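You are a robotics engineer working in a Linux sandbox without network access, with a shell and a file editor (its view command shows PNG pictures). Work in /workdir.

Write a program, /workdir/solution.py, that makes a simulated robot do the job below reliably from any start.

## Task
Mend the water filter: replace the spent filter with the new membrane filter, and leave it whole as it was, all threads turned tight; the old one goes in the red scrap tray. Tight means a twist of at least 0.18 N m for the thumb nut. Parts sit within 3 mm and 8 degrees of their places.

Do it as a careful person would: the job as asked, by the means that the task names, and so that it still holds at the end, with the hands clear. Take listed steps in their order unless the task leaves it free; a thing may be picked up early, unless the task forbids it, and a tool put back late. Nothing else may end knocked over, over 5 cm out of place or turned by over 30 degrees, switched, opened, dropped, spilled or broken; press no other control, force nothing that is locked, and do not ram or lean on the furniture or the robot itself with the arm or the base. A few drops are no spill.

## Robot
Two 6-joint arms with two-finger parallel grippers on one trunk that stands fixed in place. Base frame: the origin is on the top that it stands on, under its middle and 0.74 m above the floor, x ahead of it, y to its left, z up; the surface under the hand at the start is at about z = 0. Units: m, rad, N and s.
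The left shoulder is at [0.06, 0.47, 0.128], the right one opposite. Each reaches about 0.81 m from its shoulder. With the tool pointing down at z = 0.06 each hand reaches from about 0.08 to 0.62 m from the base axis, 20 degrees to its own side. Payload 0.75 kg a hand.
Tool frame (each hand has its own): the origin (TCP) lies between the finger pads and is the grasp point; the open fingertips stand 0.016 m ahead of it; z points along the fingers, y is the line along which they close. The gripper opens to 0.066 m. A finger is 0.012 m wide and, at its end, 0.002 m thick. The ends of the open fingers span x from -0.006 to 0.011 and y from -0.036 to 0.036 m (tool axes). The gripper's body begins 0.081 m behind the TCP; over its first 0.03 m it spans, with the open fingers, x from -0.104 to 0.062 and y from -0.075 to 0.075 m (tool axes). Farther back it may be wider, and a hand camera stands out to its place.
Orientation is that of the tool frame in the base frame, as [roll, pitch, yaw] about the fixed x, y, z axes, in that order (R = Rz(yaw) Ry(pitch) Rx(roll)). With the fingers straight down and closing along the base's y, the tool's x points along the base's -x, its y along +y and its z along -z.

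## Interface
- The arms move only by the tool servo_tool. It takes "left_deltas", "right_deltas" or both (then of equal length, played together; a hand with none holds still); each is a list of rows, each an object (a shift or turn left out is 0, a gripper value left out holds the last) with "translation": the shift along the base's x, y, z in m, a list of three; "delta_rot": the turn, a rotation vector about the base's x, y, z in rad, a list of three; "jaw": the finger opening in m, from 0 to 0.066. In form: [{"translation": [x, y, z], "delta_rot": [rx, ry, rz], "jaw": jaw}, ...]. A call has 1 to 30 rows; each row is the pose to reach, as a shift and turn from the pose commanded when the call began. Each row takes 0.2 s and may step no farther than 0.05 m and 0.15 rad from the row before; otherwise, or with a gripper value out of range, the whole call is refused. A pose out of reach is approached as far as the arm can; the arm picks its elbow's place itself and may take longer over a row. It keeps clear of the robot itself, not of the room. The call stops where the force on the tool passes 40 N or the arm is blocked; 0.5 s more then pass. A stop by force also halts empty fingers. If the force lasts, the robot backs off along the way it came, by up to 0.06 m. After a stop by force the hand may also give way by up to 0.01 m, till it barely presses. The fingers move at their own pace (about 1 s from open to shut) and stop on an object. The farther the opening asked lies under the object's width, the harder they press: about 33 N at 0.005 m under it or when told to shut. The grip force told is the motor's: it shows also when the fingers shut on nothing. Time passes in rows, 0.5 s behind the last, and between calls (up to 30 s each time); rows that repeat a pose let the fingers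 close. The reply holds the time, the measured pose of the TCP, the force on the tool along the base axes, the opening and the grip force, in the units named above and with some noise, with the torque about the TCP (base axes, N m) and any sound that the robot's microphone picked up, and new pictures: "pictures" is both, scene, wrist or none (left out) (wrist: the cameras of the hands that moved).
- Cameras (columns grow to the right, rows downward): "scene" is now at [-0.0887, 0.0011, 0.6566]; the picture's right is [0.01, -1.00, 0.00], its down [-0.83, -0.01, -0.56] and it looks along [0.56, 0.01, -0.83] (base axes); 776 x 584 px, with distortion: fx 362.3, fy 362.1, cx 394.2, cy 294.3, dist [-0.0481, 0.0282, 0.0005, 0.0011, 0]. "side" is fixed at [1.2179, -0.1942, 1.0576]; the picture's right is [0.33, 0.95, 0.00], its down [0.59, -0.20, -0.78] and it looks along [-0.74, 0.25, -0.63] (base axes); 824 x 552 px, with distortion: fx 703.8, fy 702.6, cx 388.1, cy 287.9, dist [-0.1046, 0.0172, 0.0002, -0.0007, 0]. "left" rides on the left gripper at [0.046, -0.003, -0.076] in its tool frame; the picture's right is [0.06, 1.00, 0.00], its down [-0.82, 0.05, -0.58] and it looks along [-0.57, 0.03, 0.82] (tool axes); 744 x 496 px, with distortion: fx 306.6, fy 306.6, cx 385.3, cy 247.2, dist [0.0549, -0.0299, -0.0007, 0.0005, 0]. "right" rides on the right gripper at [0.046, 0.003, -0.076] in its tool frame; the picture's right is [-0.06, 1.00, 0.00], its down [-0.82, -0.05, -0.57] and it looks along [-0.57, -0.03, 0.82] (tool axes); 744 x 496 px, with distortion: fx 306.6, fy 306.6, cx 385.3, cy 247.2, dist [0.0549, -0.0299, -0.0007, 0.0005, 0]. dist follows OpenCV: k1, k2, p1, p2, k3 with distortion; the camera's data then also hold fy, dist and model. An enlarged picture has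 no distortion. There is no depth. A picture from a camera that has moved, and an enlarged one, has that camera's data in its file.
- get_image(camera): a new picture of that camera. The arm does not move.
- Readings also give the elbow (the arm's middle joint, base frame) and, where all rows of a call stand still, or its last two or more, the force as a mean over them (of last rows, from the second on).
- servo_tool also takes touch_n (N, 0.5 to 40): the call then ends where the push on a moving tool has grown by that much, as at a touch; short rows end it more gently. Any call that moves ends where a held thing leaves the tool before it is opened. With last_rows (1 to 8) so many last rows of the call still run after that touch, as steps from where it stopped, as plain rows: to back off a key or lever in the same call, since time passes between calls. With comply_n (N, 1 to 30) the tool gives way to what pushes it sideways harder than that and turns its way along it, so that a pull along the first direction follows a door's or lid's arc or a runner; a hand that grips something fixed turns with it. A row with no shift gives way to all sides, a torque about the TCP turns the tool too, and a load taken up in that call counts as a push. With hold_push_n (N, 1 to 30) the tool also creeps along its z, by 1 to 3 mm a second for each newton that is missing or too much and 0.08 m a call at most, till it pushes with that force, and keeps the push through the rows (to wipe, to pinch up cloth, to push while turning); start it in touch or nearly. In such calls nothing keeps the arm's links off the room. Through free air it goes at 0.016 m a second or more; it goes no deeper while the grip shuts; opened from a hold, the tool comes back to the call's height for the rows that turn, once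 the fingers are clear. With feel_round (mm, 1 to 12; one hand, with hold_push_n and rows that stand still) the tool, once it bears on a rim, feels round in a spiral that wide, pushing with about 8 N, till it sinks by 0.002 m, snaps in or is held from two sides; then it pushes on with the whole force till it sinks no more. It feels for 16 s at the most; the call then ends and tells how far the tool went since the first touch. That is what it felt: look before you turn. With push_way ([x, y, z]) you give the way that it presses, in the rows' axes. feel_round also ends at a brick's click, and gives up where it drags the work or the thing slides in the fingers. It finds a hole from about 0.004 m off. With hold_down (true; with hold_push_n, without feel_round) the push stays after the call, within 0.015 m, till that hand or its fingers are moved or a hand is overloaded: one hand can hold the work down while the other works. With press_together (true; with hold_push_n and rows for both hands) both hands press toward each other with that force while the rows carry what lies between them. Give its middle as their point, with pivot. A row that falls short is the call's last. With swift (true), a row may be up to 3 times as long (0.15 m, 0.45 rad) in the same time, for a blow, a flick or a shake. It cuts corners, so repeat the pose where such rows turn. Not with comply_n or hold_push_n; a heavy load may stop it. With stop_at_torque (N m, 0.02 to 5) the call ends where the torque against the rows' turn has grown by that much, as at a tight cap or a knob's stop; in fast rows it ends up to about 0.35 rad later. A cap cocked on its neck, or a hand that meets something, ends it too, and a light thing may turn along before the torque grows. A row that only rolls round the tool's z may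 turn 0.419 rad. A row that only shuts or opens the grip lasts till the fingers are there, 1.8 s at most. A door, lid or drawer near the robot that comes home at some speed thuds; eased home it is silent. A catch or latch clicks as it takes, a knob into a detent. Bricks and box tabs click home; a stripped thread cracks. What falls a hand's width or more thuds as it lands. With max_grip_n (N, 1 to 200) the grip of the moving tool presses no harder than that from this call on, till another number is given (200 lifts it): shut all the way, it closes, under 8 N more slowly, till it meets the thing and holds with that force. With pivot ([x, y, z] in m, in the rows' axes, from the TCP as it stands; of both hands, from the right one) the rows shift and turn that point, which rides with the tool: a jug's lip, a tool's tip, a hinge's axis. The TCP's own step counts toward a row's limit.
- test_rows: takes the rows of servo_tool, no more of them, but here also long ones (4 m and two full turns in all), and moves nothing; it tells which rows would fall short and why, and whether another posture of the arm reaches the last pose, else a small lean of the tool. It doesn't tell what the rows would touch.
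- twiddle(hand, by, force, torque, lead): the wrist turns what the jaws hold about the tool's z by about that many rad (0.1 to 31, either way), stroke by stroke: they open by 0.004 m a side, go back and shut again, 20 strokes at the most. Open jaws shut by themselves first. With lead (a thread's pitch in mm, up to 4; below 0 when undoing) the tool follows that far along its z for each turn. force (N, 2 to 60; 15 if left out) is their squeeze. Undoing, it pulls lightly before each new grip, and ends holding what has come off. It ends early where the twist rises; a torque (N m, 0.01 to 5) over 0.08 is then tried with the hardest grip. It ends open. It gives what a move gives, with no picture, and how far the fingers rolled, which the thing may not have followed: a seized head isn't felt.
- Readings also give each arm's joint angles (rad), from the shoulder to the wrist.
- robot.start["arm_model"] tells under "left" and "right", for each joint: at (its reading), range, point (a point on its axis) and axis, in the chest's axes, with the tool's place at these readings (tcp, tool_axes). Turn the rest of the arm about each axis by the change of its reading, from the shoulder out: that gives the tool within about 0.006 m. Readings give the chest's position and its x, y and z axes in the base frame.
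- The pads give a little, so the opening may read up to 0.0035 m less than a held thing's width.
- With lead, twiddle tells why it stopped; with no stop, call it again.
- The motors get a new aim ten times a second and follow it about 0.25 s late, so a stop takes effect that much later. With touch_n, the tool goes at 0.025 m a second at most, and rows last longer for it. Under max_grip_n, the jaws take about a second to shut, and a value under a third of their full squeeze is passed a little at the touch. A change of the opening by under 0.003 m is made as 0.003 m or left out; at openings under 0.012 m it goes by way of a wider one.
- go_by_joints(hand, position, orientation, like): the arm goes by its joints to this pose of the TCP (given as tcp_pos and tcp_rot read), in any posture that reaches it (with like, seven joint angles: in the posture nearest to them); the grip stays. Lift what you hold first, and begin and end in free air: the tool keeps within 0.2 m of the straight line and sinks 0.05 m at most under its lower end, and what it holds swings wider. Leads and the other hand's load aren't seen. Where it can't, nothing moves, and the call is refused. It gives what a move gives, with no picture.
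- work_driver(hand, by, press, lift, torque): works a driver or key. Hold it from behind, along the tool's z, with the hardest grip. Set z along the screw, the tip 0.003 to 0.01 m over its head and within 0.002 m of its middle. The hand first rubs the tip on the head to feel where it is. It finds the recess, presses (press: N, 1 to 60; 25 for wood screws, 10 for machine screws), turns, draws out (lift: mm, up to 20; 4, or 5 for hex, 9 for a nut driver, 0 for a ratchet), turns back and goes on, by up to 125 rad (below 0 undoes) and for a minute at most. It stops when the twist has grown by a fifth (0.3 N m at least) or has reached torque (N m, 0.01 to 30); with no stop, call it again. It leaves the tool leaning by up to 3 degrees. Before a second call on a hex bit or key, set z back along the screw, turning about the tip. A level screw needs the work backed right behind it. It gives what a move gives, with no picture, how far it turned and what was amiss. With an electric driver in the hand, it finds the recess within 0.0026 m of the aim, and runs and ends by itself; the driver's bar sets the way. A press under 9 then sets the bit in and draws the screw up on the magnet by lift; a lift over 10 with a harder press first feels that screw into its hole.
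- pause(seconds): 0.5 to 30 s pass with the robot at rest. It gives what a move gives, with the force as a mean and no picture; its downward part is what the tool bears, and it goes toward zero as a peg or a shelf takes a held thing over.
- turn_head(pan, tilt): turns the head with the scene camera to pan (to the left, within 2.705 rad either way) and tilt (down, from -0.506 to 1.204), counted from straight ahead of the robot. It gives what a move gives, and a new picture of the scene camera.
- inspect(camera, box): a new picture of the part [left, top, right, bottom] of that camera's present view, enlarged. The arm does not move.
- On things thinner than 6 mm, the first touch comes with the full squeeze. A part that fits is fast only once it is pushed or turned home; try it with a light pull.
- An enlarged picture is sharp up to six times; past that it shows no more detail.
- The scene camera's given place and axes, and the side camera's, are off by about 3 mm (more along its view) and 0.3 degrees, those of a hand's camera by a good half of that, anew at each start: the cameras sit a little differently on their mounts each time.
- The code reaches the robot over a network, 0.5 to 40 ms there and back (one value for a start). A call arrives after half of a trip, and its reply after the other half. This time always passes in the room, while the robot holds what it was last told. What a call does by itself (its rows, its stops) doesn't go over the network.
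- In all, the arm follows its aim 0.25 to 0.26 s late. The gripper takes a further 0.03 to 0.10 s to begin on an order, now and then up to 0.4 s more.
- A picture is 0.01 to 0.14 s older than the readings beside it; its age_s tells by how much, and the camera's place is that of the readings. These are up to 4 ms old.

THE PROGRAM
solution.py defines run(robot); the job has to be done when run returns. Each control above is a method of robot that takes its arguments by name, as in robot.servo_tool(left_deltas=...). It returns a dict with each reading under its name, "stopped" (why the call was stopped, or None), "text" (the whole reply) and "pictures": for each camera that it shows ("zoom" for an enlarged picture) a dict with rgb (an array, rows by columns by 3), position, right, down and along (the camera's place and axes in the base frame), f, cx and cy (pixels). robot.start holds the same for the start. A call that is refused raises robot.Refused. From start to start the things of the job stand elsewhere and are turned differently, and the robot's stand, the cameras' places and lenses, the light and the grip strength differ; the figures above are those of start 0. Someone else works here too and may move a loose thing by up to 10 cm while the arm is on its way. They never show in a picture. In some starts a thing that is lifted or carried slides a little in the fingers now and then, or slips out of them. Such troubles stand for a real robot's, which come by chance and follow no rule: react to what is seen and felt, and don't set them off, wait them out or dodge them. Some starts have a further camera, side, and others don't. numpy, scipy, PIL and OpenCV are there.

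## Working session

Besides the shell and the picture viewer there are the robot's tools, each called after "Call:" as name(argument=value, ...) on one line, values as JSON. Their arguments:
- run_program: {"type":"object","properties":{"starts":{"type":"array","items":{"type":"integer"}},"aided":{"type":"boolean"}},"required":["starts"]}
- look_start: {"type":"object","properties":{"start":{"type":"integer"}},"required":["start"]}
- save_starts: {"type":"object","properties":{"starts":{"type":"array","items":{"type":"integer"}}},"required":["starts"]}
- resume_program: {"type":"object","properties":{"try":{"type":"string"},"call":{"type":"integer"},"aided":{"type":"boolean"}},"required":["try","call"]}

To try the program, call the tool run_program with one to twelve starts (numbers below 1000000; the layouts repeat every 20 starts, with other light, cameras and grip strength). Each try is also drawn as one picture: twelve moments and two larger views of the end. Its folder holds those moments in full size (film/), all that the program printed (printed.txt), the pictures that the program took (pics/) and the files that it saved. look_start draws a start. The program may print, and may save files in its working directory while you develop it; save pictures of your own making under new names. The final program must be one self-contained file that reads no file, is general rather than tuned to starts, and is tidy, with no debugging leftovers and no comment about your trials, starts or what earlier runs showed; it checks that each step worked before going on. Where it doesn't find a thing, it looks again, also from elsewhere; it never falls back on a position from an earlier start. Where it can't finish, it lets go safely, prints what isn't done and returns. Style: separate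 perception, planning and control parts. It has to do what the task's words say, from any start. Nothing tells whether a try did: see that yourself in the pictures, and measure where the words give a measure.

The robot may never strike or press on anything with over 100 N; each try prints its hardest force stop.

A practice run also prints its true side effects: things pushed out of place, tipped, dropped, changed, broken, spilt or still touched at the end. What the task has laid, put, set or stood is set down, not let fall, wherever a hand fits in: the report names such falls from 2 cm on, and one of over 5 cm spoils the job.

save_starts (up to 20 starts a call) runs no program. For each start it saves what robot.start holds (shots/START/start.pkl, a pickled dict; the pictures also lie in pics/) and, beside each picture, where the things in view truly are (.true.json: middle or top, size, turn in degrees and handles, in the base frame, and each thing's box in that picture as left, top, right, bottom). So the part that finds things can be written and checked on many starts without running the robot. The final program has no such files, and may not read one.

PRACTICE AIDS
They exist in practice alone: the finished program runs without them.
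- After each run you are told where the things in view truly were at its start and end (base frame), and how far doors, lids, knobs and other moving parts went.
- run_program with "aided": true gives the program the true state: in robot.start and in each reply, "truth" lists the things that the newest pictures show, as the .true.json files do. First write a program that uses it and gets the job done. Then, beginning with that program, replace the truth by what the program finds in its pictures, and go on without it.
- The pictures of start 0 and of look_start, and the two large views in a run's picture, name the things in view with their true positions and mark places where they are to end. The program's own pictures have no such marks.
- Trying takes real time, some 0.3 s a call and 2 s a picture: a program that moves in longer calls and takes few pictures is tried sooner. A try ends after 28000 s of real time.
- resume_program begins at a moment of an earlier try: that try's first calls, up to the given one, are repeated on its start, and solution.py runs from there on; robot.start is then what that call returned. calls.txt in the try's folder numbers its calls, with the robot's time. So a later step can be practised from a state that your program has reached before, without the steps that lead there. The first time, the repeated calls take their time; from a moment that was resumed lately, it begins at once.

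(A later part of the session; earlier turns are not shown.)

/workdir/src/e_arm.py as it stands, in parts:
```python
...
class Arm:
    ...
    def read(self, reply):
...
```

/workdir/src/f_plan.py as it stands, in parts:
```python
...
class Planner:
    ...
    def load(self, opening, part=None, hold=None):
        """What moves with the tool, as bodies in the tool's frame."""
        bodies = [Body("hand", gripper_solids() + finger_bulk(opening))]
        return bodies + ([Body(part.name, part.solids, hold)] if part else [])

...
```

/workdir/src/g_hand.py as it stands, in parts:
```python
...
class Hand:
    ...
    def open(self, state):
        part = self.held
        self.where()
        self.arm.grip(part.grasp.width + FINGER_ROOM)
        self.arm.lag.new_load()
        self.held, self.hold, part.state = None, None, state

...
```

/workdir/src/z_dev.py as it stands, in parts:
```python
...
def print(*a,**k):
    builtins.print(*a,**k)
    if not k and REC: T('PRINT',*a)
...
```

```bash
cd /workdir && cat src/g_hand.py
```

```text
# ======================================================================================
# Control: a hand that sees. It looks, takes, carries, lines up, inserts and lets go
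# ======================================================================================

def tolerance(aside, height, tilt, spin):
    return np.array([aside * MM, aside * MM, height * MM, tilt * DEG, tilt * DEG, spin * DEG])


ROUGH, FINE = tolerance(2.0, 2.5, 1.5, 2.0), tolerance(0.8, 1.3, 1.0, 1.0)
GAP = 0.004
# Forces that are tried one after the other, in newtons
TOUCH, NUDGE, PULL = (3, 4.5), (3, 5, 8), (3, 5, 8, 12, 16)


class Hand:
    def __init__(self, robot, side, scene):
        self.side, self.scene = side, scene
        self.arm = Arm(robot, side, scene.arms)
        self.planner = Planner(scene, self.arm)
        self.mount = self.arm.told_mount
        self.held, self.hold, self.first_hold = None, None, None
        self.view, self.fingers, self.outlines = None, None, []
        self.home = pose((0.24, 0.37 * self.arm.sign, 0.30), pointing_down(0))

    def calibrate(self):
        """Finds how the camera sits on the hand from its picture of the open fingers."""
        view = self.arm.picture()
        view.place = self.arm.told_mount.copy()
        fingers = Body("fingers", finger_solids(self.arm.width, traced=True))
        freedom = Freedom([view], view.place, [2 * MM, 2 * MM, 3 * MM] + [0.2 * DEG] * 3)
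        if agreement(fit([(view, [fingers])], [freedom], (16, 8, 4, 2)), [fingers])[0] > 0.5:
            self.mount = view.place
        self.locate(view)

    def look(self, *parts):
        """Takes a picture, and corrects the hand's place, the held part's and these parts' by it.
        Tells whether the surroundings were seen as expected."""
        return self.locate(self.arm.picture(), parts)

    def locate(self, view, parts=()):
        scene, chain = self.scene, self.arm.chain
        self.view, self.fingers = view, Body("fingers", finger_solids(self.arm.width))
        self.ride(self.arm.pose)
        bodies = scene.bodies() + scene.screens(self.arm) + [self.fingers]
        free = lambda: [self.freedom_of(part, part in parts) for part in scene.parts
                        if part.state == LOOSE or part is self.held or part in parts or part is scene.bar]
        riders = [self.fingers] + [self.held] * (self.held is not None)
        found = Sighting(scene, view, bodies, riders, chain.doubt(self.arm.joints), free).search()
        if found:
            if found.surprising:
                chain.distrust()
            chain.learn(self.arm.joints, self.fingers.place, found.cover)
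            self.outlines, scene.rack_doubt = found.outlines, 0.5 * MM
        else:
            wanted = [self.freedom_of(part, True) for part in scene.parts if part is self.held or part in parts]
            self.outlines = fit([(view, bodies)], wanted, (24, 12, 6, 3)) if wanted else []
        self.update_hold(bodies)
        return found is not None

    def update_hold(self, bodies):
        """Notes where the held part was seen; if it was not, searches for how far it has slid and swung."""
        part = self.held
        if part and not self.sees(part):
            pads, expected = self.fingers.place @ pose(PAD), self.fingers.place @ self.hold
            best = (0.5, expected)
            for swing in sorted(np.arange(-48, 50, 8) * DEG, key=abs):
                part.place = pads @ pose(rotation=turn(EY * swing)) @ inverse(pads) @ expected
                sweep(self.view, bodies, Freedom([part], pads, [2 * MM, 0, 6 * MM, 0, 4 * DEG, 0]), 40, [part])
                outlines = fit([(self.view, bodies)], [self.freedom_of(part, True)], (6, 3), [part])
                share, count = agreement(outlines, [part])
                if count >= 25 and share - 0.1 * (swing != 0) > best[0]:
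                    best = (share, part.place)
                if best[0] > 0.7:
                    break
            part.place = best[1]
        self.hold = part and inverse(self.fingers.place) @ part.place

    def ride(self, tool):
        """Puts all that moves with the hand where it is at this pose of the tool."""
        self.fingers.place, self.view.place = tool, tool @ self.mount
        if self.held:
            self.held.place = tool @ self.hold

    def freedom_of(self, part, wanted):
        if part is self.held:
            tool = self.fingers.place
            return Freedom([part], tool @ pose(PAD), [1.0 * MM, 0.5 * MM, 1.0 * MM, 1 * DEG, 2 * DEG, 1 * DEG])
        if part.state == HELD:
            return Freedom([part], part.place, [1.5 * MM, 0.3 * MM, 0.3 * MM, 0.1 * DEG, 0.3 * DEG, 0.3 * DEG])
        if part.state == LOOSE:
            doubt = 4 * MM if wanted else 0.5 * MM
            return level_freedom([part], part.centre, doubt, 0 if part.round and part.stands else 12 * doubt)
        if part in self.scene.in_slots():
            return Freedom([part], part.place, [0.5 * MM, 0.5 * MM, 0, 0.2 * DEG, 0.2 * DEG, 0])
        climb = 0.5 * MM * wanted
        return Freedom([part], part.place, [0.5 * MM, 0.5 * MM, climb, 0, 0, 0 if part.round else 0.2 * DEG])

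    def sees(self, part):
        share, count = agreement(self.outlines, [part])
        return share > 0.35 and count >= 12

    def confirm(self, part):
        """Makes sure that the last picture, or else a new one, shows a part in its place."""
        if not self.sees(part):
            self.look(part)
        if not self.sees(part):
            part.state = LOST
            raise Trouble(f"the {part.name} is not seen in its place")

    def where(self):
        """The place of the held part."""
        self.held.place = self.arm.pose @ self.hold
        return self.held.place

    def height(self):
        return self.where()[2, 3]

    def load(self, jaw=None):
        return self.planner.load(max(self.arm.width, jaw or 0), self.held, self.hold)

    def go(self, goal, jaw=None):
        """Travels to a pose of the tool, clear of everything."""
        self.arm.follow(self.planner.route(goal, self.load(jaw)), jaw)
        self.check()

    def rest(self):
        if norm((self.home - self.arm.pose)[:3, 3]) > 0.03:
            self.go(self.home)

    def look_at(self, point, headings, *parts):
        viewpoint = self.planner.viewpoint(point, headings, self.load())
        if norm(difference(viewpoint, self.arm.pose) * np.repeat([1, 0.1], 3)) > 0.012:
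            self.go(viewpoint)
        return self.look(*parts)

    @property
    def snapped(self):
        """Whether the part that the hand last lifted has since been heard to snap home."""
        return "snap" in self.arm.heard

    @property
    def holds(self):
        """Whether the fingers' opening suits the held part."""
        return abs(self.arm.width - self.held.grasp.width + 0.003) < 0.006

    @property
    def swung(self):
        """Whether the held part has turned so far in the fingers that it had better be taken afresh."""
        return norm(difference(self.hold, self.first_hold)[3:]) > 6 * DEG

    def check(self):
        """Makes sure that the held part is still between the fingers."""
        part = self.held
        if part and not self.holds:
            self.open(LOST)
            raise Trouble(f"the {part.name} is not in the fingers")

    def steer(self, goal, point, within, look):
        """Looks and corrects till a point of the tool is where goal() has it; goal() uses the last look()."""
        for _ in range(4):
            look()
            miss = np.abs(self.arm.miss(goal(), point, within)[0]).max()
            if miss > 8:
                self.arm.move(goal())
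            else:
                self.arm.settle(goal(), point, within)
                self.check()
                if miss < 5:
                    return

    def surround(self, part, grip, shut=False):
        """Brings the open fingers down on both sides of a part, or the shut ones down on it."""
        if grip is None:
            raise Trouble(f"the {self.side} hand has no grip on the {part.name}")
        goal = lambda height: drawn_back(part.place @ grip, height)
        above = 0.011 + np.max((apply(part.place, part.points) - apply(goal(0), PAD)) @ (goal(1) - goal(0))[:3, 3])
        self.go(goal(max(HOVER, above)), 0 if shut else part.grasp.width + FINGER_ROOM)
        self.look(part)
        self.confirm(part)
        self.arm.move(goal(above), 0.08)
        self.steer(lambda: goal(above), PAD, ROUGH, lambda: self.look(part))
        self.confirm(part)
        self.arm.move(goal(0))
        self.arm.settle(goal(0), PAD, FINE)

    def close_on(self, part):
        self.arm.grip(0)
        self.arm.lag.new_load()
        hold = inverse(self.arm.pose) @ part.place
        self.held, self.hold = part, shifted(hold, -EY * apply(hold, EZ * part.grasp.height)[1])
        self.first_hold, part.state = self.hold, HELD
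        self.check()

    def take(self, part, grip):
        self.surround(part, grip)
        self.close_on(part)
        self.draw_out()

    def drag(self, bar, hook, shift):
        """Slides the bar, with the shut fingertips pressed lightly into one of its holes; they have play there."""
        self.surround(bar, hook, shut=True)
        hooked = raised(bar.place @ hook, -0.008)
        self.arm.move(hooked, 0.02, free=False)
        bar.place, bar.state = shifted(bar.place, shift), LOST
        self.arm.move(shifted(hooked, shift + 0.008 * unit(shift)), 0.03, free=False)
        self.retreat()

    def open(self, state):
        part = self.held
        self.where()
        self.arm.grip(part.grasp.width + FINGER_ROOM)
        self.arm.lag.new_load()
        self.held, self.hold, part.state = None, None, state

    def retreat(self):
        goal = self.planner.way_out(self.held is not None)
        if goal is not None:
            self.arm.move(goal, 0.08)

    def carry(self, place):
        self.go(place @ inverse(self.hold))

    def bring(self, place, speed=0.05, free=True):
        """Moves the held part straight to a place."""
        self.arm.move(place @ inverse(self.hold), speed, free=free)
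        self.check()

    def line_up(self, place, within, look):
        """Brings the held part to where place() has it."""
        self.steer(lambda: place() @ inverse(self.hold), self.hold[:3, 3], within, look)

    def press(self, level, forces):
        """Pushes or pulls the held part towards a height, with the next force each time that it stalls.
        Tells whether it got there or snapped home."""
        way = np.sign(level - self.height())
        for force in forces:
            for _ in range(10):
                before = self.height()
                self.arm.push(way * force * EZ)
                self.check()
                moved = way * (self.height() - before)
                if way * (self.held.level(way) - level) > 0 or (way < 0 and self.snapped):
                    return True
                if moved < 0.2 * MM * force:
                    break
        return False

    def draw_out(self):
        """Lifts the held part straight out of its seat, or off the top that it stands on."""
        part, start = self.held, self.where()
        self.scene.rack_doubt = 2 * MM
        stages = 3 if self.scene.engaged(part) else 1
        for rise in np.linspace(0, lift_of(part), stages + 1)[1:]:
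            self.bring(raised(start, rise), 0.03 if stages > 1 else 0.05, free=False)
            level = start[2, 3] + rise - 0.006
            if self.height() < level and not self.press(level, PULL):
                raise Trouble(f"the {part.name} is stuck")
        self.arm.heard = ""
        self.look()

    def set_down(self, place, *parts):
        """Sets the held part on a flat top, at place(), lets go, and sees where it stands."""
        self.carry(raised(place(), HOVER))
        self.look(*parts)
        for other in parts:
            self.confirm(other)
        self.bring(raised(place(), GAP))
        self.line_up(lambda: raised(place(), GAP), ROUGH, self.look)
        self.press(place()[2, 3] - 0.008, TOUCH)
        self.leave(place()[2, 3], LOOSE)

    def leave(self, height, state):
        """Lets go of a part that stands at this height, draws back and looks at it."""
        part = self.held
        self.open(state)
        part.place = upright((*part.place[:2, 3], height), yaw_of(part.place))
        self.retreat()
        self.look(part)

    def feel_in(self, place, look):
        """Lines the held part up over its seat, place(), and dabs it down till it begins to enter."""
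        part, entry = self.held, self.held.entry
        over = lambda gap: raised(place(), entry.height + gap - place()[2, 3])
        spin = entry.play / 2 / entry.span / DEG if entry.span else 1.5
        within = tolerance(entry.play / 2 / MM, 1.5, 0.5 if part is self.scene.bar else 0.8, spin)
        groping = Groping(entry)
        self.carry(over(0.025))
        if not look() and not look():
            raise Trouble("the rack is not seen in its place")
        for attempt in range(14):
            step = groping.next_step()
            goal = lambda: self.arm.before_push(nudged(over(0), step), GAP)
            self.bring(goal(), free=attempt == 0)
            self.line_up(goal, within, look)
            self.scene.rack_doubt = 1 * MM
            sank = self.press(entry.height - 0.004, TOUCH)
            tried = difference(self.where(), place())
            if sank:
                self.look()
                if self.scene.engaged(part):
                    return
            if self.swung:
                raise Trouble(f"the {part.name} has swung in the fingers")
            groping.missed(tried)
        raise Trouble(f"the {part.name} does not go in")

    def push_home(self, place, forces):
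        """Lowers a part that has begun to enter to the height of its seat, and presses it on."""
        home = place[2, 3]
        seat = upright((*self.where()[:2, 3], home), yaw_of(self.where()))
        while self.height() > home + 0.006 and not self.snapped:
            level = self.height() - 0.004
            self.bring(raised(seat, max(level - home - 0.005, 0.002)), free=False)
            if self.height() > level and not self.press(level, NUDGE):
                break
        self.press(home - 0.004, forces)
        self.look()
        if self.height() > home + 0.002:
            part = self.held
            self.draw_out()
            raise Trouble(f"the {part.name} does not go home")

    def back_off(self):
        """Gets free after a trouble: leaves a part that is in its seat there, and rises into free air."""
        if self.held:
            self.arm.grip(0)
            self.where()
            if not self.holds or self.scene.engaged(self.held):
                self.open(FITTED if self.holds else LOST)
        if self.arm.pose[2, 3] < self.home[2, 3] - HOVER:
            self.retreat()
        if not self.arm.anchored:
            self.arm.anchor()
```

```bash
cd /workdir && cat src/h_job.py
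```

```text
# ======================================================================================
# The job. Each step can be begun again from wherever a trouble has left it
# ======================================================================================

# Forces in newtons, twists in newton metres
UNDO_PULL, THREAD_PUSH = 3.0, 2.5
LINK_PUSH = (4, 6, 8, 10, 12, 14, 17, 20, 24)
BEARING_TWIST, ENOUGH_TWIST, AMPLE_TWIST = 0.12, 0.24, 0.32
ATTEMPTS = 6


class Job:
    def __init__(self, robot):
        self.robot = robot
        self.scene = Scene()
        self.hands = {side: Hand(robot, side, self.scene) for side in SIDES}
        self.bar_room = []

    def steps(self):
        return [("look the kit over", self.prepare, ()),
                ("pull the right pipe link off", self.pull_link, ("right",)),
                ("pull the left pipe link off", self.pull_link, ("left",)),
                ("unscrew the left thumb nut", self.unscrew_nut, ("left",)),
                ("unscrew the right thumb nut", self.unscrew_nut, ("right",)),
                ("lift the clamp bar off", self.lift_bar, ()),
                ("put the spent filter in the scrap tray", self.scrap_filter, ()),
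                ("put the new filter in", self.fit_filter, ()),
                ("put the clamp bar back", self.fit_bar, ()),
                ("put the right thumb nut on", self.fit_nut, ("right",)),
                ("screw the right thumb nut tight", self.screw_nut, ("right",)),
                ("put the left thumb nut on", self.fit_nut, ("left",)),
                ("screw the left thumb nut tight", self.screw_nut, ("left",)),
                ("push the left pipe link on", self.fit_link, ("left",)),
                ("push the right pipe link on", self.fit_link, ("right",)),
                ("clear the hands", self.clear_hands, ())]

    def perform(self, text, step, arguments):
        """Does a step, with a fresh look at everything after each trouble. Tells whether it worked."""
        for attempt in range(ATTEMPTS):
            try:
                if attempt:
                    self.recover(empty_handed=attempt % 2 == 0)
                step(*arguments)
                return True
            except Trouble as trouble:
                print(f"While trying to {text}: {trouble}.")
        return False

    # ---- Keeping track of things ----

    def overview(self):
        return View(self.robot.get_image(camera="scene")["pictures"]["scene"])

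    def close_up(self, part):
        """An enlarged picture from the head of all round a part's last place, down to the table."""
        view, points = self.overview(), apply(part.place, part.points)
        self.scene.register(view)
        low, high = (points.min(0) - 0.12) * (1, 1, 0), points.max(0) + (0.12, 0.12, 0)
        pixels = view.pixels_of(grid(*np.c_[low, high]))
        first = np.clip(pixels.min(0), 0, view.size - 100)
        box = np.r_[first, np.clip(pixels.max(0), first + 100, view.size)].astype(int).tolist()
        enlarged = View(self.robot.inspect(camera="scene", box=box)["pictures"]["zoom"])
        enlarged.place = view.place
        return enlarged

    def sight_rack(self, hand, height, *parts):
        """Has a hand look along the rack from its own end, from this much higher than it needs to be."""
        rack, sign = self.scene.rack.place, hand.arm.sign
        point = apply(rack, (0, sign * (STUD_Y + 0.07), STUD_TOP + height))
        return hand.look_at(point, [yaw_of(rack) - sign * np.pi / 2], *parts)

    def prepare(self):
        scene = self.scene
        if not scene.survey(self.overview()):
            for hand in self.hands.values():
                hand.arm.move(hand.home, TRAVEL_SPEED)
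            if not scene.survey(self.overview()):
                raise Trouble("the rack is not seen")
        for hand in self.hands.values():
            hand.calibrate()
            hand.arm.anchor()
        for hand in self.hands.values():
            self.sight_rack(hand, 0.05)
            hand.rest()
            hand.look()
        for part, y in ((scene.tray, -RING_Y), (scene.fresh, RING_Y)):
            part.place = scene.board.place @ pose((0, y, MAT_TOP))
            self.search(part)
        planner = self.hands["right"].planner
        grip = planner.grip(scene.bar, [scene.bar.place], np.pi / 2)
        if grip is None:
            raise Trouble("the clamp bar is out of reach")
        self.bar_room = [scene.bar.stand_in(planner.parking(scene.bar, grip))]

    def recover(self, empty_handed):
        """Gets the hands free and finds everything anew; what they hold may be put down, to be taken afresh."""
        scene = self.scene
        for hand in self.hands.values():
            hand.back_off()
        self.clear_hands()
        if not scene.survey(self.overview()):
            raise Trouble("the rack is not seen")
        for part in scene.parts:
            if part.state == LOST:
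                self.search(part)
        for hand in self.hands.values():
            if hand.held and empty_handed:
                self.park(hand)

    def views(self, part):
        """Pictures of a part's last place from the head and from the hands, and then of the whole table."""
        point = part.centre
        yield self.close_up(part)
        for hand in self.hands_near(point):
            for heading in (0, -hand.arm.sign * np.pi / 2, hand.arm.sign * np.pi / 2):
                try:
                    self.use(hand.side).look_at(np.r_[point[:2], max(point[2], 0.16)], [heading])
                except Trouble:
                    continue
                yield hand.view
        self.clear_hands()
        view = self.overview()
        self.scene.register(view)
        yield view

    def search(self, part):
        """Finds a part that has gone from its place."""
        for view in self.views(part):
            if self.scene.find(view, part):
                if part is self.scene.fresh:
                    self.scene.label_votes[:] = 0
                    self.scene.read_label(view)
                return
        raise Trouble(f"the {part.name} is nowhere to be seen")

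    # ---- Handling parts ----

    def use(self, side):
        """The hand of this side, with the other one out of its way."""
        self.hands["left" if side == "right" else "right"].rest()
        return self.hands[side]

    def hands_near(self, point):
        return sorted(self.hands.values(), key=lambda hand: -hand.arm.sign * point[1])

    def clear_hands(self):
        for hand in self.hands.values():
            hand.rest()

    def fetch(self, hand, part, heading, *places):
        """Has the hand take a part and lift it clear, with a grip that also serves at these places."""
        if hand.held is not part:
            grip = lambda: hand.planner.grip(part, [part.place, *places], heading)
            if part.state == LOOSE and (not part.stands or grip() is None):
                self.move_aside(part)
            self.use(hand.side).take(part, grip())

    def move_aside(self, part):
        """Takes a part that is awkwardly placed with any hand and grip, and stands it where it is handy."""
        for hand in self.hands_near(part.centre):
            grip = hand.planner.grip(part, [part.place], hand.planner.outward_heading(part.centre), awkward=True)
            if grip is not None and hand.held is None:
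                self.use(hand.side).take(part, grip)
                return self.park(hand)
        if part is not self.scene.bar:
            raise Trouble(f"neither hand has a grip on the {part.name}")
        self.drag_bar()

    def drag_bar(self):
        """Drags the bar out of a place where there is no room to grip it."""
        bar, hands = self.scene.bar, self.hands_near(self.scene.bar.centre)
        shift = next(hands[0].planner.slides(bar), None)
        for hand in hands * (shift is not None):
            hook = hand.planner.hook(bar, shift)
            if hook is not None:
                self.use(hand.side).drag(bar, hook, shift)
                hand.rest()
                return self.search(bar)
        raise Trouble("the clamp bar can be neither gripped nor dragged")

    def park(self, hand):
        scene, part = self.scene, hand.held
        taken = [scene.spent.stand_in(scene.tray.place)] + self.bar_room * (part is not scene.bar)
        place = hand.planner.parking(part, inverse(hand.hold), taken)
        hand.set_down(lambda: place)

    def insert(self, hand, part, place, heading, forces, look):
        """Takes a part to its seat, place(), which look() helps to find, and presses it home."""
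        if part.state == FITTED:
            hand.surround(part, hand.planner.grip(part, [part.place], heading))
            hand.close_on(part)
        else:
            if hand.held is part and hand.swung:
                self.park(hand)
            self.fetch(hand, part, heading, place())
            hand.feel_in(place, look)
        hand.push_home(place(), forces)

    def release(self, hand, height):
        """Lets go of a part in its seat, and sees that it sits there."""
        part = hand.held
        hand.leave(height, FITTED)
        hand.confirm(part)

    # ---- The thumb nuts ----

    def on_stud(self, side, height):
        height = np.clip(height, NUT_Z, THREAD_Z)
        return upright((*self.scene.studs[side].place[:2, 3], height), yaw_of(self.scene.nuts[side].place))

    def over_stud(self, side, height):
        """The tool's pose on the stud's axis, with the pads at a nut that is this high; the roll stays."""
        place = (*self.scene.studs[side].place[:2, 3], height + self.scene.nuts[side].grasp.height)
        return pose(place, pointing_down(heading_of(self.hands[side].arm.pose))) @ pose(-EZ * PAD[2])

    def reach_nut(self, side):
        hand, nut = self.hands[side], self.scene.nuts[side]
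        hand.surround(nut, pose(EZ * nut.grasp.height, pointing_down(-yaw_of(nut.place))) @ pose(-EZ * PAD[2]))

    def regrip_nut(self, side, winding):
        """Turns the open fingers round the nut to where a stroke begins, centres them and shuts them."""
        hand, nut = self.hands[side], self.scene.nuts[side]
        goal = lambda: self.over_stud(side, max(nut.place[2, 3], NUT_Z))
        hand.arm.settle(goal(), EZ * PAD[2], tolerance(3.0, 2.0, 3.0, 20))
        hand.arm.wind(winding, dwell=2)
        hand.steer(goal, EZ * PAD[2], tolerance(1.0, 1.5, 1.5, 20), lambda: hand.look(nut))
        hand.close_on(nut)

    def unscrew_nut(self, side):
        hand, nut = self.use(side), self.scene.nuts[side]
        if nut.state == FITTED:
            self.reach_nut(side)
            for _ in range(16):
                self.regrip_nut(side, ROLL_RANGE)
                before = hand.height()
                hand.arm.wind(-ROLL_RANGE, UNDO_PULL * EZ)
                if hand.press(before + 0.007, [5]):
                    break
                hand.open(FITTED)
                nut.place = self.on_stud(side, before + THREAD_LEAD * ROLL_RANGE / np.pi)
            else:
                raise Trouble(f"the {nut.name} does not come off")
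            hand.arm.move(self.over_stud(side, STUD_TOP + 0.025))
            hand.look()
        if hand.held:
            self.park(hand)

    def fit_nut(self, side):
        hand, nut = self.use(side), self.scene.nuts[side]
        if nut.state != FITTED:
            self.insert(hand, nut, lambda: self.on_stud(side, THREAD_Z), 0.0, TOUCH, hand.look)
            self.release(hand, THREAD_Z)

    def run_down(self, hand):
        """Turns the held nut clockwise, bit by bit, till the wrist's range ends or the nut bears on
        something. Tells whether it does."""
        arm = hand.arm
        push = THREAD_PUSH if hand.height() > THREAD_Z - THREAD_LEAD else 1.0
        steps = 5 if hand.height() > NUT_Z + 2 * THREAD_LEAD else 20
        for winding in np.linspace(-ROLL_RANGE, ROLL_RANGE, steps + 1)[1:]:
            arm.wind(winding, -push * EZ, dwell=1)
            hand.check()
            if arm.twist() > BEARING_TWIST:
                return True
        return False

    def tighten(self, hand):
        """Twists the held nut harder and harder, till the twist is ample. Tells the greatest twist that
        it bore for two steps running."""
        arm, twist, borne = hand.arm, 0.0, 0.0
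        for winding in arm.winding + np.arange(1, 17) * 0.03:
            arm.wind(winding, dwell=2)
            hand.check()
            twist, borne = arm.twist(), max(borne, min(twist, arm.twist()))
            if borne > AMPLE_TWIST:
                break
        return borne

    def screw_nut(self, side):
        hand, nut = self.use(side), self.scene.nuts[side]
        self.reach_nut(side)
        bears = False
        for _ in range(16):
            self.regrip_nut(side, -ROLL_RANGE)
            before = hand.height()
            twist = self.tighten(hand) if bears else 0.0
            bears = twist > BEARING_TWIST or self.run_down(hand)
            turns = (hand.arm.winding + ROLL_RANGE) / (2 * np.pi)
            hand.open(FITTED)
            nut.place = self.on_stud(side, before - THREAD_LEAD * turns)
            if twist > ENOUGH_TWIST:
                break
        else:
            raise Trouble(f"the {nut.name} does not get tight")
        hand.retreat()
        hand.look(nut)
        hand.confirm(nut)
        if nut.place[2, 3] > NUT_Z + 0.002:
            raise Trouble(f"the {nut.name} is jammed above the bar")
        print(f"The {nut.name} is tight: {twist:.2f} N m.")

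    # ---- The links, the bar and the filters ----

    def pull_link(self, side):
        hand, link = self.use(side), self.scene.links[side]
        if link.state != LOOSE:
            self.fetch(hand, link, -hand.arm.sign * np.pi / 2)
            self.park(hand)

    def lift_bar(self):
        hand, bar = self.use("right"), self.scene.bar
        if bar.state != LOOSE:
            self.fetch(hand, bar, np.pi / 2)
            self.park(hand)

    def scrap_filter(self):
        hand, spent, tray = self.use("left"), self.scene.spent, self.scene.tray
        if spent.state != LOOSE or not self.scene.in_tray(spent):
            self.fetch(hand, spent, -np.pi / 3)
            yaw = yaw_of(hand.where())
            hand.set_down(lambda: upright(tray.place[:3, 3] + EZ * TRAY_FLOOR, yaw), tray)
            hand.confirm(spent)

    def study_label(self, hand):
        """Looks at an edge of the new filter's label from close by, so that it can face as the others do."""
        fresh = self.scene.fresh
        for edges in ((1, -1), (-1, 1)):
            headings = yaw_of(fresh.place) + np.array(edges) * LABEL_HALF_ANGLE
            hand.look_at(apply(fresh.place, EZ * FILTER_HEIGHT), headings, fresh)
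            hand.confirm(fresh)
            if self.scene.read_label(hand.view) < 3 * DEG:
                break

    def fit_filter(self):
        hand, fresh = self.use("right"), self.scene.fresh
        if fresh.state == LOOSE:
            if not fresh.stands:
                self.move_aside(fresh)
            self.study_label(self.use("right"))
        self.insert(hand, fresh, lambda: self.scene.seat_of(fresh), 0.0, NUDGE, hand.look)
        self.release(hand, FOOT_Z)

    def watch_bar(self):
        """The bar hides the rack from the hand that holds it, so the other hand sights it against the stud."""
        holder, watcher, bar = self.hands["right"], self.hands["left"], self.scene.bar
        holder.look()
        seen = self.sight_rack(watcher, 0, bar)
        if seen and watcher.sees(bar):
            holder.hold = inverse(holder.arm.pose) @ bar.place
        return seen

    def fit_bar(self):
        hand, studs = self.use("right"), self.scene.studs
        place = lambda: across(studs["left"].place[:3, 3], studs["right"].place[:3, 3], BAR_Z)
        self.insert(hand, self.scene.bar, place, np.pi / 2, NUDGE, self.watch_bar)
        self.release(hand, BAR_Z)

    def fit_link(self, side):
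        hand, link, filters = self.use(side), self.scene.links[side], self.scene.in_slots()
        pair = filters[:2] if side == "left" else filters[2:]
        place = lambda: across(*(apply(part.place, EZ * FILTER_HEIGHT) for part in pair), LINK_Z)
        if link.state != FITTED or not hand.snapped:
            self.insert(hand, link, place, -hand.arm.sign * np.pi / 2, LINK_PUSH, lambda: hand.look(*pair))
            if not hand.snapped and hand.press(hand.height() + 0.004, PULL[:1]):
                raise Trouble(f"the {link.name} is not fast")
            self.release(hand, LINK_Z)

    def give_up(self):
        """Puts down what the hands hold, and draws them back."""
        for hand in self.hands.values():
            for action in (hand.back_off, lambda: hand.held and self.park(hand), hand.rest):
                try:
                    action()
                except Trouble as trouble:
                    print(f"While letting go: {trouble}.")
```

```bash
cd /workdir && cat src/e_arm.py
```

```text
# ======================================================================================
# Control: the soft arms. Their readings are corrected by what the hand cameras show
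# ======================================================================================

JOINTS = [0, 1, 3, 4, 5, 6]
BASE, SHOULDER, ELBOW, FOREARM, WRIST, ROLL = range(6)
STIFFNESS = np.array([45.0, 125.0, 225.0, 10.0, 37.0, 10.0])
# The elbow's bend: the least on any move, on the planned way, and at a planned grip
LEAST_BEND, FAIR_BEND, EASY_BEND = 0.25, 0.45, 0.65
LEAST_WRIST, ROLL_RANGE = 0.35, 2.9
WIDE_OPEN, ROW_TIME, MOST_ROWS = 0.066, 0.2, 30


class Trouble(Exception):
    """A step that did not work."""


class Chain:
    """The joints of one arm, with what is wrong in them: joint zeros, link lengths and a local rest."""

    SPREAD = np.r_[[3 * DEG] * 6, [5 * MM] * 3, [1.5 * MM] * 9, [0.7 * MM] * 3, [0.15 * DEG] * 3]
    LOCAL = slice(18, 24)

    def __init__(self, model, chest, sign):
        self.sign = sign
        self.zero = np.array(model["at"])[JOINTS]
        self.limits = np.array(model["range"])[JOINTS]
        self.points = apply(chest, np.array(model["point"])[JOINTS])
        self.axes = unit(np.array(model["axis"])[JOINTS]) @ chest[:3, :3].T
        self.tool = chest @ pose(model["tcp"], Rotation.from_matrix(np.array(model["tool_axes"]).T).as_matrix())
        self.errors = np.zeros(len(self.SPREAD))
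        self.cover = np.diag(self.SPREAD ** 2)

    def forward(self, joints, true=True):
        """The tool's pose, and how it changes with each error (the first six: with each joint)."""
        errors = self.errors if true else np.zeros_like(self.errors)
        rotation, shift = np.eye(3), errors[6:9].copy()
        points, axes, links = [], [], [rotation]
        for number, angle in enumerate(joints + errors[:6] - self.zero):
            points.append(rotation @ self.points[number] + shift)
            axes.append(rotation @ self.axes[number])
            rotation = rotation @ turn(self.axes[number] * angle)
            shift = points[-1] - rotation @ self.points[number]
            if number in (1, 2, 5):
                shift = shift + rotation @ errors[6 + 3 * len(links):9 + 3 * len(links)]
                links.append(rotation)
        tool = pose(shift, rotation) @ self.tool
        axes = np.array(axes)
        slopes = np.hstack([np.vstack([np.cross(axes, tool[:3, 3] - points).T, axes.T]),
                            np.vstack([np.hstack(links), np.zeros((3, 12))]), np.eye(6)])
        return nudged(tool, errors[self.LOCAL]), slopes

    def solve(self, goal, joints):
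        """The joint angles near the given ones that put the tool at the goal, or None."""
        for _ in range(25):
            tool, slopes = self.forward(joints)
            miss, slopes = difference(goal, tool), slopes[:, :6]
            if norm(miss) < 2e-6:
                return joints
            step = np.linalg.solve(slopes.T @ slopes + 1e-6 * np.eye(6), slopes.T @ miss)
            joints = joints + step * min(1.0, 0.35 / np.abs(step).max())
        return None

    def posture(self, goal, near=None, bend=LEAST_BEND):
        """Comfortable joint angles for a goal, or None."""
        if near is None:
            azimuth = np.arctan2(*(goal[:3, 3] - self.points[BASE])[1::-1])
            near = np.array([-self.sign * azimuth, 0.3, 1.1, 0, 1.5, self.sign * wrapped(heading_of(goal) - azimuth)])
        joints = self.solve(goal, near)
        if joints is None or joints[ELBOW] < bend or joints[WRIST] < LEAST_WRIST:
            return None
        return joints if self.in_range(joints, 0.05) else None

    def in_range(self, joints, margin=0.0):
        return bool(np.all((joints >= self.limits[:, 0] + margin) & (joints <= self.limits[:, 1] - margin)))

    def line(self, start, joints, goal, count):
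        """Poses and joint angles along a straight line, eased in and out; None if out of reach."""
        last = self.posture(goal, joints if norm(difference(goal, start)[3:]) < 0.5 else None)
        last = self.posture(goal) if last is None else last
        if last is None:
            return None
        spin = self.sign * (last[ROLL] - joints[ROLL] - last[BASE] + joints[BASE])
        spin += wrapped(yaw_of(goal[:3, :3] @ start[:3, :3].T) - spin)
        tip = turn_vector(turn(-EZ * spin) @ goal[:3, :3] @ start[:3, :3].T)
        path = []
        for share in np.sin(np.linspace(0, np.pi / 2, count + 1)[1:]) ** 2:
            tool = pose(start[:3, 3] + share * (goal - start)[:3, 3],
                        turn(EZ * spin * share) @ turn(tip * share) @ start[:3, :3])
            found = self.solve(tool, path[-1][1] if path else joints)
            if found is None or not self.in_range(found):
                return None
            path.append((tool, found))
        return path

    def travel(self, joints_moved):
        """The local rest is forgotten as the arm leaves the place where it was seen."""
        keep = np.ones(len(self.errors))
        keep[self.LOCAL] = np.exp(-0.03 - 1.5 * norm(joints_moved[:5]) - 0.4 * abs(joints_moved[5]))
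        self.errors = self.errors * keep
        self.cover = self.cover * np.outer(keep, keep) + np.diag((1 - keep ** 2) * self.SPREAD ** 2)

    def doubt(self, joints):
        """How far the tool may be from where it is believed, as a covariance."""
        slopes = self.forward(joints)[1]
        return slopes @ self.cover @ slopes.T

    def distrust(self):
        """What has been learnt may be wrong."""
        self.cover = self.cover + np.diag((0.25 * self.SPREAD) ** 2)

    def learn(self, joints, seen, cover):
        """Takes in that, all told, the tool is at this pose, with this covariance."""
        doubt = self.doubt(joints)
        gain = self.cover @ self.forward(joints)[1].T @ np.linalg.inv(doubt)
        for _ in range(4):
            self.errors = self.errors + gain @ difference(seen, self.forward(joints)[0])
        self.cover = self.cover + gain @ (cover - doubt) @ gain.T
        self.cover = (self.cover + self.cover.T) / 2


class Lag:
    """How far the joints stay behind their aims: by a sag under load, and by friction against their way."""

    SAG = np.array([0, 0.049, 0.018, 0, 0, 0])
    FRICTION = np.array([2.5, 18.5, 5.5, 1.5, 3.3, 3.0]) * 1e-3
    SCATTER = np.array([1.5, 2.0, 3.0, 2.2, 2.3, 2.4]) * 1e-3
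    DRIFT = np.array([0.1, 1.0, 0.5, 0.5, 0.5, 0.2]) * 1e-3

    def __init__(self):
        self.bias, self.friction = np.zeros(6), self.FRICTION.copy()
        self.cover = np.array([np.diag([4 * drift, 0.25 * friction]) ** 2
                               for drift, friction in zip(self.DRIFT, self.FRICTION)])

    @staticmethod
    def loaded(slopes):
        """The shoulder's friction grows with its lever."""
        return np.r_[1, 0.11 + abs(slopes[2, SHOULDER]) / 0.47, 1, 1, 1, 1]

    def expected(self, slopes, way):
        return self.SAG * slopes[2, :6] + self.bias + self.friction * self.loaded(slopes) * way

    def new_load(self):
        self.cover[:, 0, 0] += (5 * self.DRIFT) ** 2

    def learn(self, slopes, way, surprise):
        """Takes in by how much the joints that moved stayed further behind than expected."""
        for joint in np.flatnonzero((way != 0) & (np.abs(surprise) < 0.03)):
            cover = self.cover[joint] + np.diag([self.DRIFT[joint], 0.03 * self.FRICTION[joint]]) ** 2
            row = np.array([1, (way * self.loaded(slopes))[joint]])
            gain = cover @ row / (row @ cover @ row + self.SCATTER[joint] ** 2)
            self.bias[joint] += gain[0] * surprise[joint]
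            self.friction[joint] = max(self.friction[joint] + gain[1] * surprise[joint], 0)
            self.cover[joint] = cover - np.outer(gain, row @ cover)


class Arm:
    """Moves one hand. Poses are true ones; the joints' lag and wanted forces are fed forward."""

    def __init__(self, robot, side, arms):
        self.robot, self.side, self.arms = robot, side, arms
        arms.append(self)
        self.sign = 1 if side == "left" else -1
        chest = pose(robot.start["chest position"], np.array(robot.start["chest axes"]).T)
        self.chain = Chain(robot.start["arm_model"][side], chest, self.sign)
        self.lag = Lag()
        self.heard = ""
        self.joints = np.array(robot.start[f"{side}_joint angles"])[JOINTS]
        self.read(robot.start)
        self.aim, self.anchored = self.joints.copy(), False
        self.told_mount = inverse(self.told(self.joints)) @ View(robot.start["pictures"][side]).told

    @property
    def pose(self):
        return self.chain.forward(self.joints)[0]

    def told(self, joints):
        return self.chain.forward(joints, true=False)[0]

    def read(self, reply):
        value = lambda name: np.array(reply[f"{self.side}_{name}"], float)
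        told = pose(value("tcp_pos"), Rotation.from_euler("xyz", value("tcp_rot")).as_matrix())
        joints = self.blend(told, value("joint angles")[JOINTS])
        self.chain.travel(joints - self.joints)
        self.joints = joints
        self.torque = value("torque")
        self.width = float(value("grip_width"))
        self.heard += str(reply.get("heard") or "")

    def call(self, tool, aim, **arguments):
        """Runs a tool that leaves the motors at this aim. A stop on the way changes the aims of all arms."""
        try:
            reply = tool(**arguments)
        except self.robot.Refused as refusal:
            raise Trouble(f"a move of the {self.side} arm was refused: {refusal}") from refusal
        self.read(reply)
        self.aim = aim
        if reply.get("stopped"):
            for arm in self.arms:
                arm.aim, arm.anchored = arm.aim_for(arm.joints), False
            raise Trouble(f"the {self.side} arm was {reply['stopped']}")

    def blend(self, told, joints):
        """The joint angles that suit both the told pose and the coarser told angles."""
        tool, slopes = self.chain.forward(joints, true=False)
        weights = np.r_[1, 1, 1, 0.15, 0.15, 0.15]
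        slopes = slopes[:, :6] * weights[:, None]
        miss = difference(told, tool) * weights
        return joints + np.linalg.solve(slopes.T @ slopes + 0.05 ** 2 * np.eye(6), slopes.T @ miss)

    def picture(self):
        return View(self.robot.get_image(camera=self.side)["pictures"][self.side])

    def aim_for(self, joints, way=0.0):
        return joints + self.lag.expected(self.chain.forward(joints)[1], way)

    def anchor(self):
        """Gives the motors a known aim, from which all later rows count. The hand must be in free air."""
        aim = self.aim_for(self.joints)
        told = self.told(aim)
        self.call(self.robot.go_by_joints, aim, hand=self.side, position=told[:3, 3].tolist(),
                  orientation=Rotation.from_matrix(told[:3, :3]).as_euler("xyz").tolist(),
                  like=np.insert(aim, 2, 0).tolist())
        self.anchored = True

    def play(self, aims, jaw=None):
        """Sends joint aims to the motors as rows of tool poses, in steps that the rows allow."""
        steps = []
        for last, aim in zip([self.aim] + aims, aims):
            step = difference(self.told(aim), self.told(last))
            if np.abs(aim - last)[:ROLL].max() < 1e-9:
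                count = abs(aim - last)[ROLL] / 0.41
            else:
                count = max(norm(step[:3]) / 0.045, norm(step[3:]) / 0.135, abs(aim - last)[ROLL] / 0.2)
            count = max(int(np.ceil(count)), 1)
            steps += [last + (aim - last) * (k + 1) / count for k in range(count)]
        for batch in np.array_split(steps, -(-len(steps) // MOST_ROWS)):
            base = self.told(self.aim)
            rows = [difference(self.told(aim), base) for aim in batch]
            rows = [{"translation": row[:3].tolist(), "delta_rot": row[3:].tolist()} for row in rows]
            if jaw is not None:
                rows[0]["jaw"] = float(np.clip(jaw, 0, WIDE_OPEN))
            self.call(self.robot.servo_tool, batch[-1], **{f"{self.side}_deltas": rows})

    def follow(self, path, jaw=None, free=True, insist=0.0):
        """Runs through joint angles; each aim leads by the friction of the joints that move.
        A joint that has not yielded to its present lead keeps up to 'insist' more of it."""
        aims, reached, way = [], self.joints, np.zeros(6)
        for joints in path:
            moving = np.abs(joints - reached) > 6e-4
            way = np.where(moving, np.sign(joints - reached), way)
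            reached = np.where(moving, joints, reached)
            more = np.clip(way * (self.aim - self.aim_for(self.joints, way)), 0, insist) if insist else 0
            aims.append(self.aim_for(reached, way) + way * more)
        before = self.joints
        self.play(aims + aims[-1:], jaw)
        if free and self.anchored:
            slopes = self.chain.forward(self.joints)[1]
            surprise = self.aim - self.joints - self.lag.expected(slopes, way)
            self.lag.learn(slopes, way * (np.abs(self.joints - before) > 2e-3), surprise)

    def path_to(self, goal, speed, start=None):
        """Poses and joint angles, one for each row, along a straight line from (pose, joints) to the goal."""
        tool, joints = start or (self.pose, self.joints)
        last = self.chain.posture(goal)
        swing = max(norm(difference(goal, tool)[3:]), 0 if last is None else abs(last - joints)[ROLL])
        count = int(np.ceil(max(norm((goal - tool)[:3, 3]) / (speed * ROW_TIME), swing / 0.1, 1)))
        return self.chain.line(tool, joints, goal, count + (count > 1))

    def move(self, goal, speed=0.05, free=True):
        path = self.path_to(goal, speed)
        if path is None:
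            raise Trouble(f"the {self.side} hand cannot reach {goal[:3, 3].round(3)}")
        self.follow([joints for _, joints in path], free=free)

    def miss(self, goal, point, tolerance):
        """How far a point of the tool and its axes are from the goal, in tolerances, and the slopes of that."""
        tool, slopes = self.chain.forward(self.joints)
        slopes = slopes[:, :6].copy()
        slopes[:3] += np.cross(slopes[3:].T, tool[:3, :3] @ point).T
        return difference(goal @ pose(point), tool @ pose(point)) / tolerance, slopes / tolerance[:, None]

    def settle(self, goal, point, tolerance):
        """Small corrections, by as few joints as will do, till a point of the tool is where the goal has it."""
        for attempt in range(8):
            miss, slopes = self.miss(goal, point, tolerance)
            if max(norm(miss[:2]), abs(miss[2]), norm(miss[3:5]), abs(miss[5])) < 1:
                return
            choices = []
            for used in itertools.product((0, 1), repeat=6):
                columns = slopes * used
                step = np.linalg.solve(columns.T @ columns + np.eye(6) / 0.05 ** 2, columns.T @ miss)
                scatter = np.sum((columns * Lag.SCATTER) ** 2)
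                choices.append((norm(miss - columns @ step) ** 2 + 0.5 * scatter + 1e3 * (not any(used)), step))
            self.follow([self.joints + min(choices, key=lambda choice: choice[0])[1]], insist=0.008 * (attempt > 0))

    def pushing(self, force):
        """The aim at which the tool pushes with this force. The shoulder drives and the other joints brace."""
        strain = self.chain.forward(self.joints)[1][:3, :6].T @ force / STIFFNESS
        return self.aim_for(self.joints, np.eye(6)[SHOULDER] * np.sign(strain)) + strain

    def push(self, force):
        """Builds up a force. Where nothing resists, the tool moves on by about 2 mm for each newton."""
        start, aim = self.pushing(force * 1e-3), self.pushing(force)
        self.play([(start + aim) / 2, aim, aim])

    def before_push(self, place, depth):
        """From where a push of this depth, which swings the arm about its shoulder, brings a load to a place."""
        tool, slopes = self.chain.forward(self.joints)
        arc = slopes[:, SHOULDER].copy()
        arc[:3] += np.cross(arc[3:], (place - tool)[:3, 3])
        return nudged(place, arc * depth / arc[2])

    def grip(self, width):
        """Takes the strain off the joints and moves the fingers."""
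        rest = self.aim_for(self.joints)
        if np.abs(rest - self.aim).max() > 2e-3:
            self.play([rest])
        self.play([self.aim], width)

    @property
    def winding(self):
        """The angle of the last joint; it grows as the tool turns clockwise, seen from above."""
        return -self.sign * self.joints[ROLL]

    def wind(self, winding, force=np.zeros(3), dwell=0):
        """Turns the last joint alone while the tool pushes with a force, and stays there for some rows."""
        start = self.pushing(force)
        self.play([start] + [np.r_[start[:ROLL], -self.sign * winding]] * (1 + dwell))

    def twist(self):
        """The clockwise torque on what the fingers hold, by the motor's torque and by the joint's lag."""
        lag = self.sign * (self.joints - self.aim)[ROLL] * STIFFNESS[ROLL]
        return (lag + self.torque[2]) / 2 - self.lag.friction[ROLL] * STIFFNESS[ROLL]


def pointing_down(heading):
    """A tool rotation with the fingers straight down. At heading 0 the hand's camera looks ahead."""
    return turn(EZ * heading) @ np.diag([-1.0, 1.0, -1.0])


def heading_of(tool):
    return float(np.arctan2(-tool[0, 1], tool[1, 1]))
```

```bash
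cd /workdir && cat wb1.py; cat relook.py; ls shots | wc -l; ls runs | tail -20; ls runs/014_start69; grep -n "colour_features\|\.rgb\|\.colours(" src/*.py | cut -c1-170
```

```text
import sys
sys.argv=sys.argv
exec(open('/workdir/relook.py').read().split("if __name__")[0])
def stats(run,every=6):
    ctx=setup(run); L,K,F=ctx; job=Job(F); out=[]
    for n in sorted(K)[::every]:
        if n not in L or not L[n][4]['pictures'] or n<6: continue
        _,side,names,st=K[n]; restore(job,st); h=job.hands[side]
        view=View(pic(L[n][4])); h.view,h.fingers=view,Body('f',finger_solids(h.arm.width,True)); h.ride(h.arm.pose)
        px=grid(np.arange(6,view.size[0],8.),np.arange(6,view.size[1],8.))
        _,m,o=cast(view,job.scene.bodies()+job.scene.screens(h.arm)[:1]+[h.fingers],view.rays(px))
        f=colour_features(view.colours(px)); row={}
        for name in ('table','mat','black','white','steel','red'):
            k=m==MATERIAL[name]
            row[name]=np.median(f[k],0) if k.sum()>25 else np.full(3,np.nan)
        out.append((n,side,row))
    return out
if __name__=='__main__':
    for run in sys.argv[1:]:
        o=stats(run); pickle.dump(o,open(f'/workdir/v/wb_{run}.pkl','wb'))
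        for side in SIDES:
            s=''
            for name in ('table','mat','black','white'):
                a=np.array([r[name] for n,sd,r in o if sd==side]); s+=' %s %5.2f %5.2f %4.2f (%.2f %.2f)'%(name[0],*np.nanmedian(a,0),*np.nanstd(a,0)[:2])
            print(run[-7:],side[0],s,flush=True)
"""relook.py RUN N [N...]: redo the logged looks with the present code and draw them"""
import sys,os,pickle,glob
import numpy as np
from PIL import Image
np.set_printoptions(precision=2,suppress=True,linewidth=200)
src=''.join(open(f'/workdir/{os.environ.get("SRC","src")}/{f}.py').read() for f in 'a_geom b_kit c_vision d_scene e_arm f_plan g_hand h_job z_dev'.split())
exec(compile(src,'src','exec'))
D={}; exec(open('/workdir/dev.py').read(),D); loadlog,pic,tile=D['loadlog'],D['pic'],D['tile']
D.update({k:v for k,v in globals().items() if k in('Outline','cast','apply','inverse')}); draw=D['draw']
class Fake:
    Refused=Exception
    def __init__(s,L):
        s.start=dict(L[0][4]); s.start['pictures']={c:pic(L[0][4],c) for c in L[0][4]['pictures']}
def looks(run):
    out={}
    with open(sorted(glob.glob(f'/workdir/runs/{run}*/looks.pkl'))[0],'rb') as f:
        while True:
            try: l=pickle.load(f); out[l[0]]=l
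            except EOFError: return out
def setup(run):
    L=loadlog(run); number=run.split('start')[1].split('_')[0]
    F=Fake(L)
    if 'arm_model' not in F.start or F.start['clock']>0.5: F.start=pickle.load(open(f'/workdir/ck/{number}.start','rb'))
    return {l[0]:l for l in L},looks(run),F
def prepare(ctx,n):
    L,K,F=ctx; _,side,names,st=K[n]; job=Job(F); restore(job,st); h=job.hands[side]
    return job,h,View(pic(L[n][4])),[p for p in job.scene.parts if p.name in names]
if __name__=='__main__':
    ctx=setup(sys.argv[1]); ims=[]
    for n in map(int,sys.argv[2:]):
        job,h,view,parts=prepare(ctx,n); pre=h.arm.pose
        ok=h.locate(view,parts); print(n,ok,fpose(difference(h.arm.pose,pre)),[(b.name,)+agreement(h.outlines,[b]) for b in job.scene.bodies() if agreement(h.outlines,[b])[1]])
        ims.append(draw(view,job.scene.bodies()+[h.fingers],scale=1))
    tile(ims,min(2,len(ims)),'/workdir/v/relook.png')
80
012_start58
012_start59
012_start60
012_start64
012_start67
012_start68
012_start77
013_start56
014_start51
014_start61
014_start62
014_start63
014_start65
014_start66
014_start69
014_start70
014_start73
014_start74
014_start76
014_start97
calls.txt
film
film.png
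log.pkl
looks.pkl
pics
printed.txt
solution.py
trace.txt
src/b_kit.py:6:# name: redness, blueness, their spreads, least and greatest brightness (see colour_features)
src/c_vision.py:10:        self.rgb = np.ascontiguousarray(picture["rgb"]).astype(np.float32)
src/c_vision.py:11:        self.size = np.array(self.rgb.shape[1::-1])
src/c_vision.py:47:        found = cv2.remap(self.rgb, sheet, None, cv2.INTER_LINEAR, borderMode=cv2.BORDER_REPLICATE)
src/c_vision.py:51:def colour_features(rgb):
src/c_vision.py:133:        profile = sum(self.view.colours(line + k * aside) for k in (-1, 0, 1)) / 3
src/c_vision.py:137:        features = colour_features(profile)
src/c_vision.py:257:    small = cv2.resize(view.rgb, None, fx=0.25, fy=0.25, interpolation=cv2.INTER_AREA)
src/c_vision.py:258:    features = colour_features(small)
src/c_vision.py:289:        small = cv2.resize(view.rgb, tuple(view.size // self.CELL), interpolation=cv2.INTER_AREA)
src/c_vision.py:294:        features, sought = colour_features(small), MATERIAL[material]
src/c_vision.py:315:    return colour_features(view.colours(pixels)), shown
src/d_scene.py:181:        blue = (likeness(colour_features(view.colours(pixels)), MATERIAL["mat"]) > 0.1) & view.contains(pixels)
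```

```bash
cd /workdir && cat > wb2.py <<'E'
import sys,pickle,glob
exec(open('/workdir/relook.py').read().split("if __name__")[0])
def mode(ch,start,rad):
    c=np.array(start,float)
    for r in rad:
        w=np.exp(-0.5*np.sum(((ch-c)/r)**2,1)); c=w@ch/w.sum()
    return c,w.mean()
rows=[]
starts=[(int(d.split('/')[-2]),pickle.load(open(d,'rb'))) for d in sorted(glob.glob('shots/*/start.pkl'))]
for f in sorted(glob.glob('ck/*.start')): starts.append((-int(f.split('/')[1].split('.')[0]),pickle.load(open(f,'rb'))))
pickle.dump([(n,{c:cv2.resize(np.asarray(s['pictures'][c]['rgb']),None,fx=.25,fy=.25,interpolation=cv2.INTER_AREA) for c in ('scene','left','right')}) for n,s in starts],open('v/small.pkl','wb'))
print(len(starts))
S=pickle.load(open('v/small.pkl','rb'))
ims=[np.vstack([cv2.resize(p[c],(186,124)) for c in p]) for n,p in S if n in (0,1,2,3,4,5,6,7,8,9,10,11,12,-69,-70,-65)]
Image.fromarray(np.vstack([np.hstack(ims[:8]),np.hstack(ims[8:16])])).save('v/wb.png')
E
export OMP_NUM_THREADS=1; python3 wb2.py
```

```text
136
```

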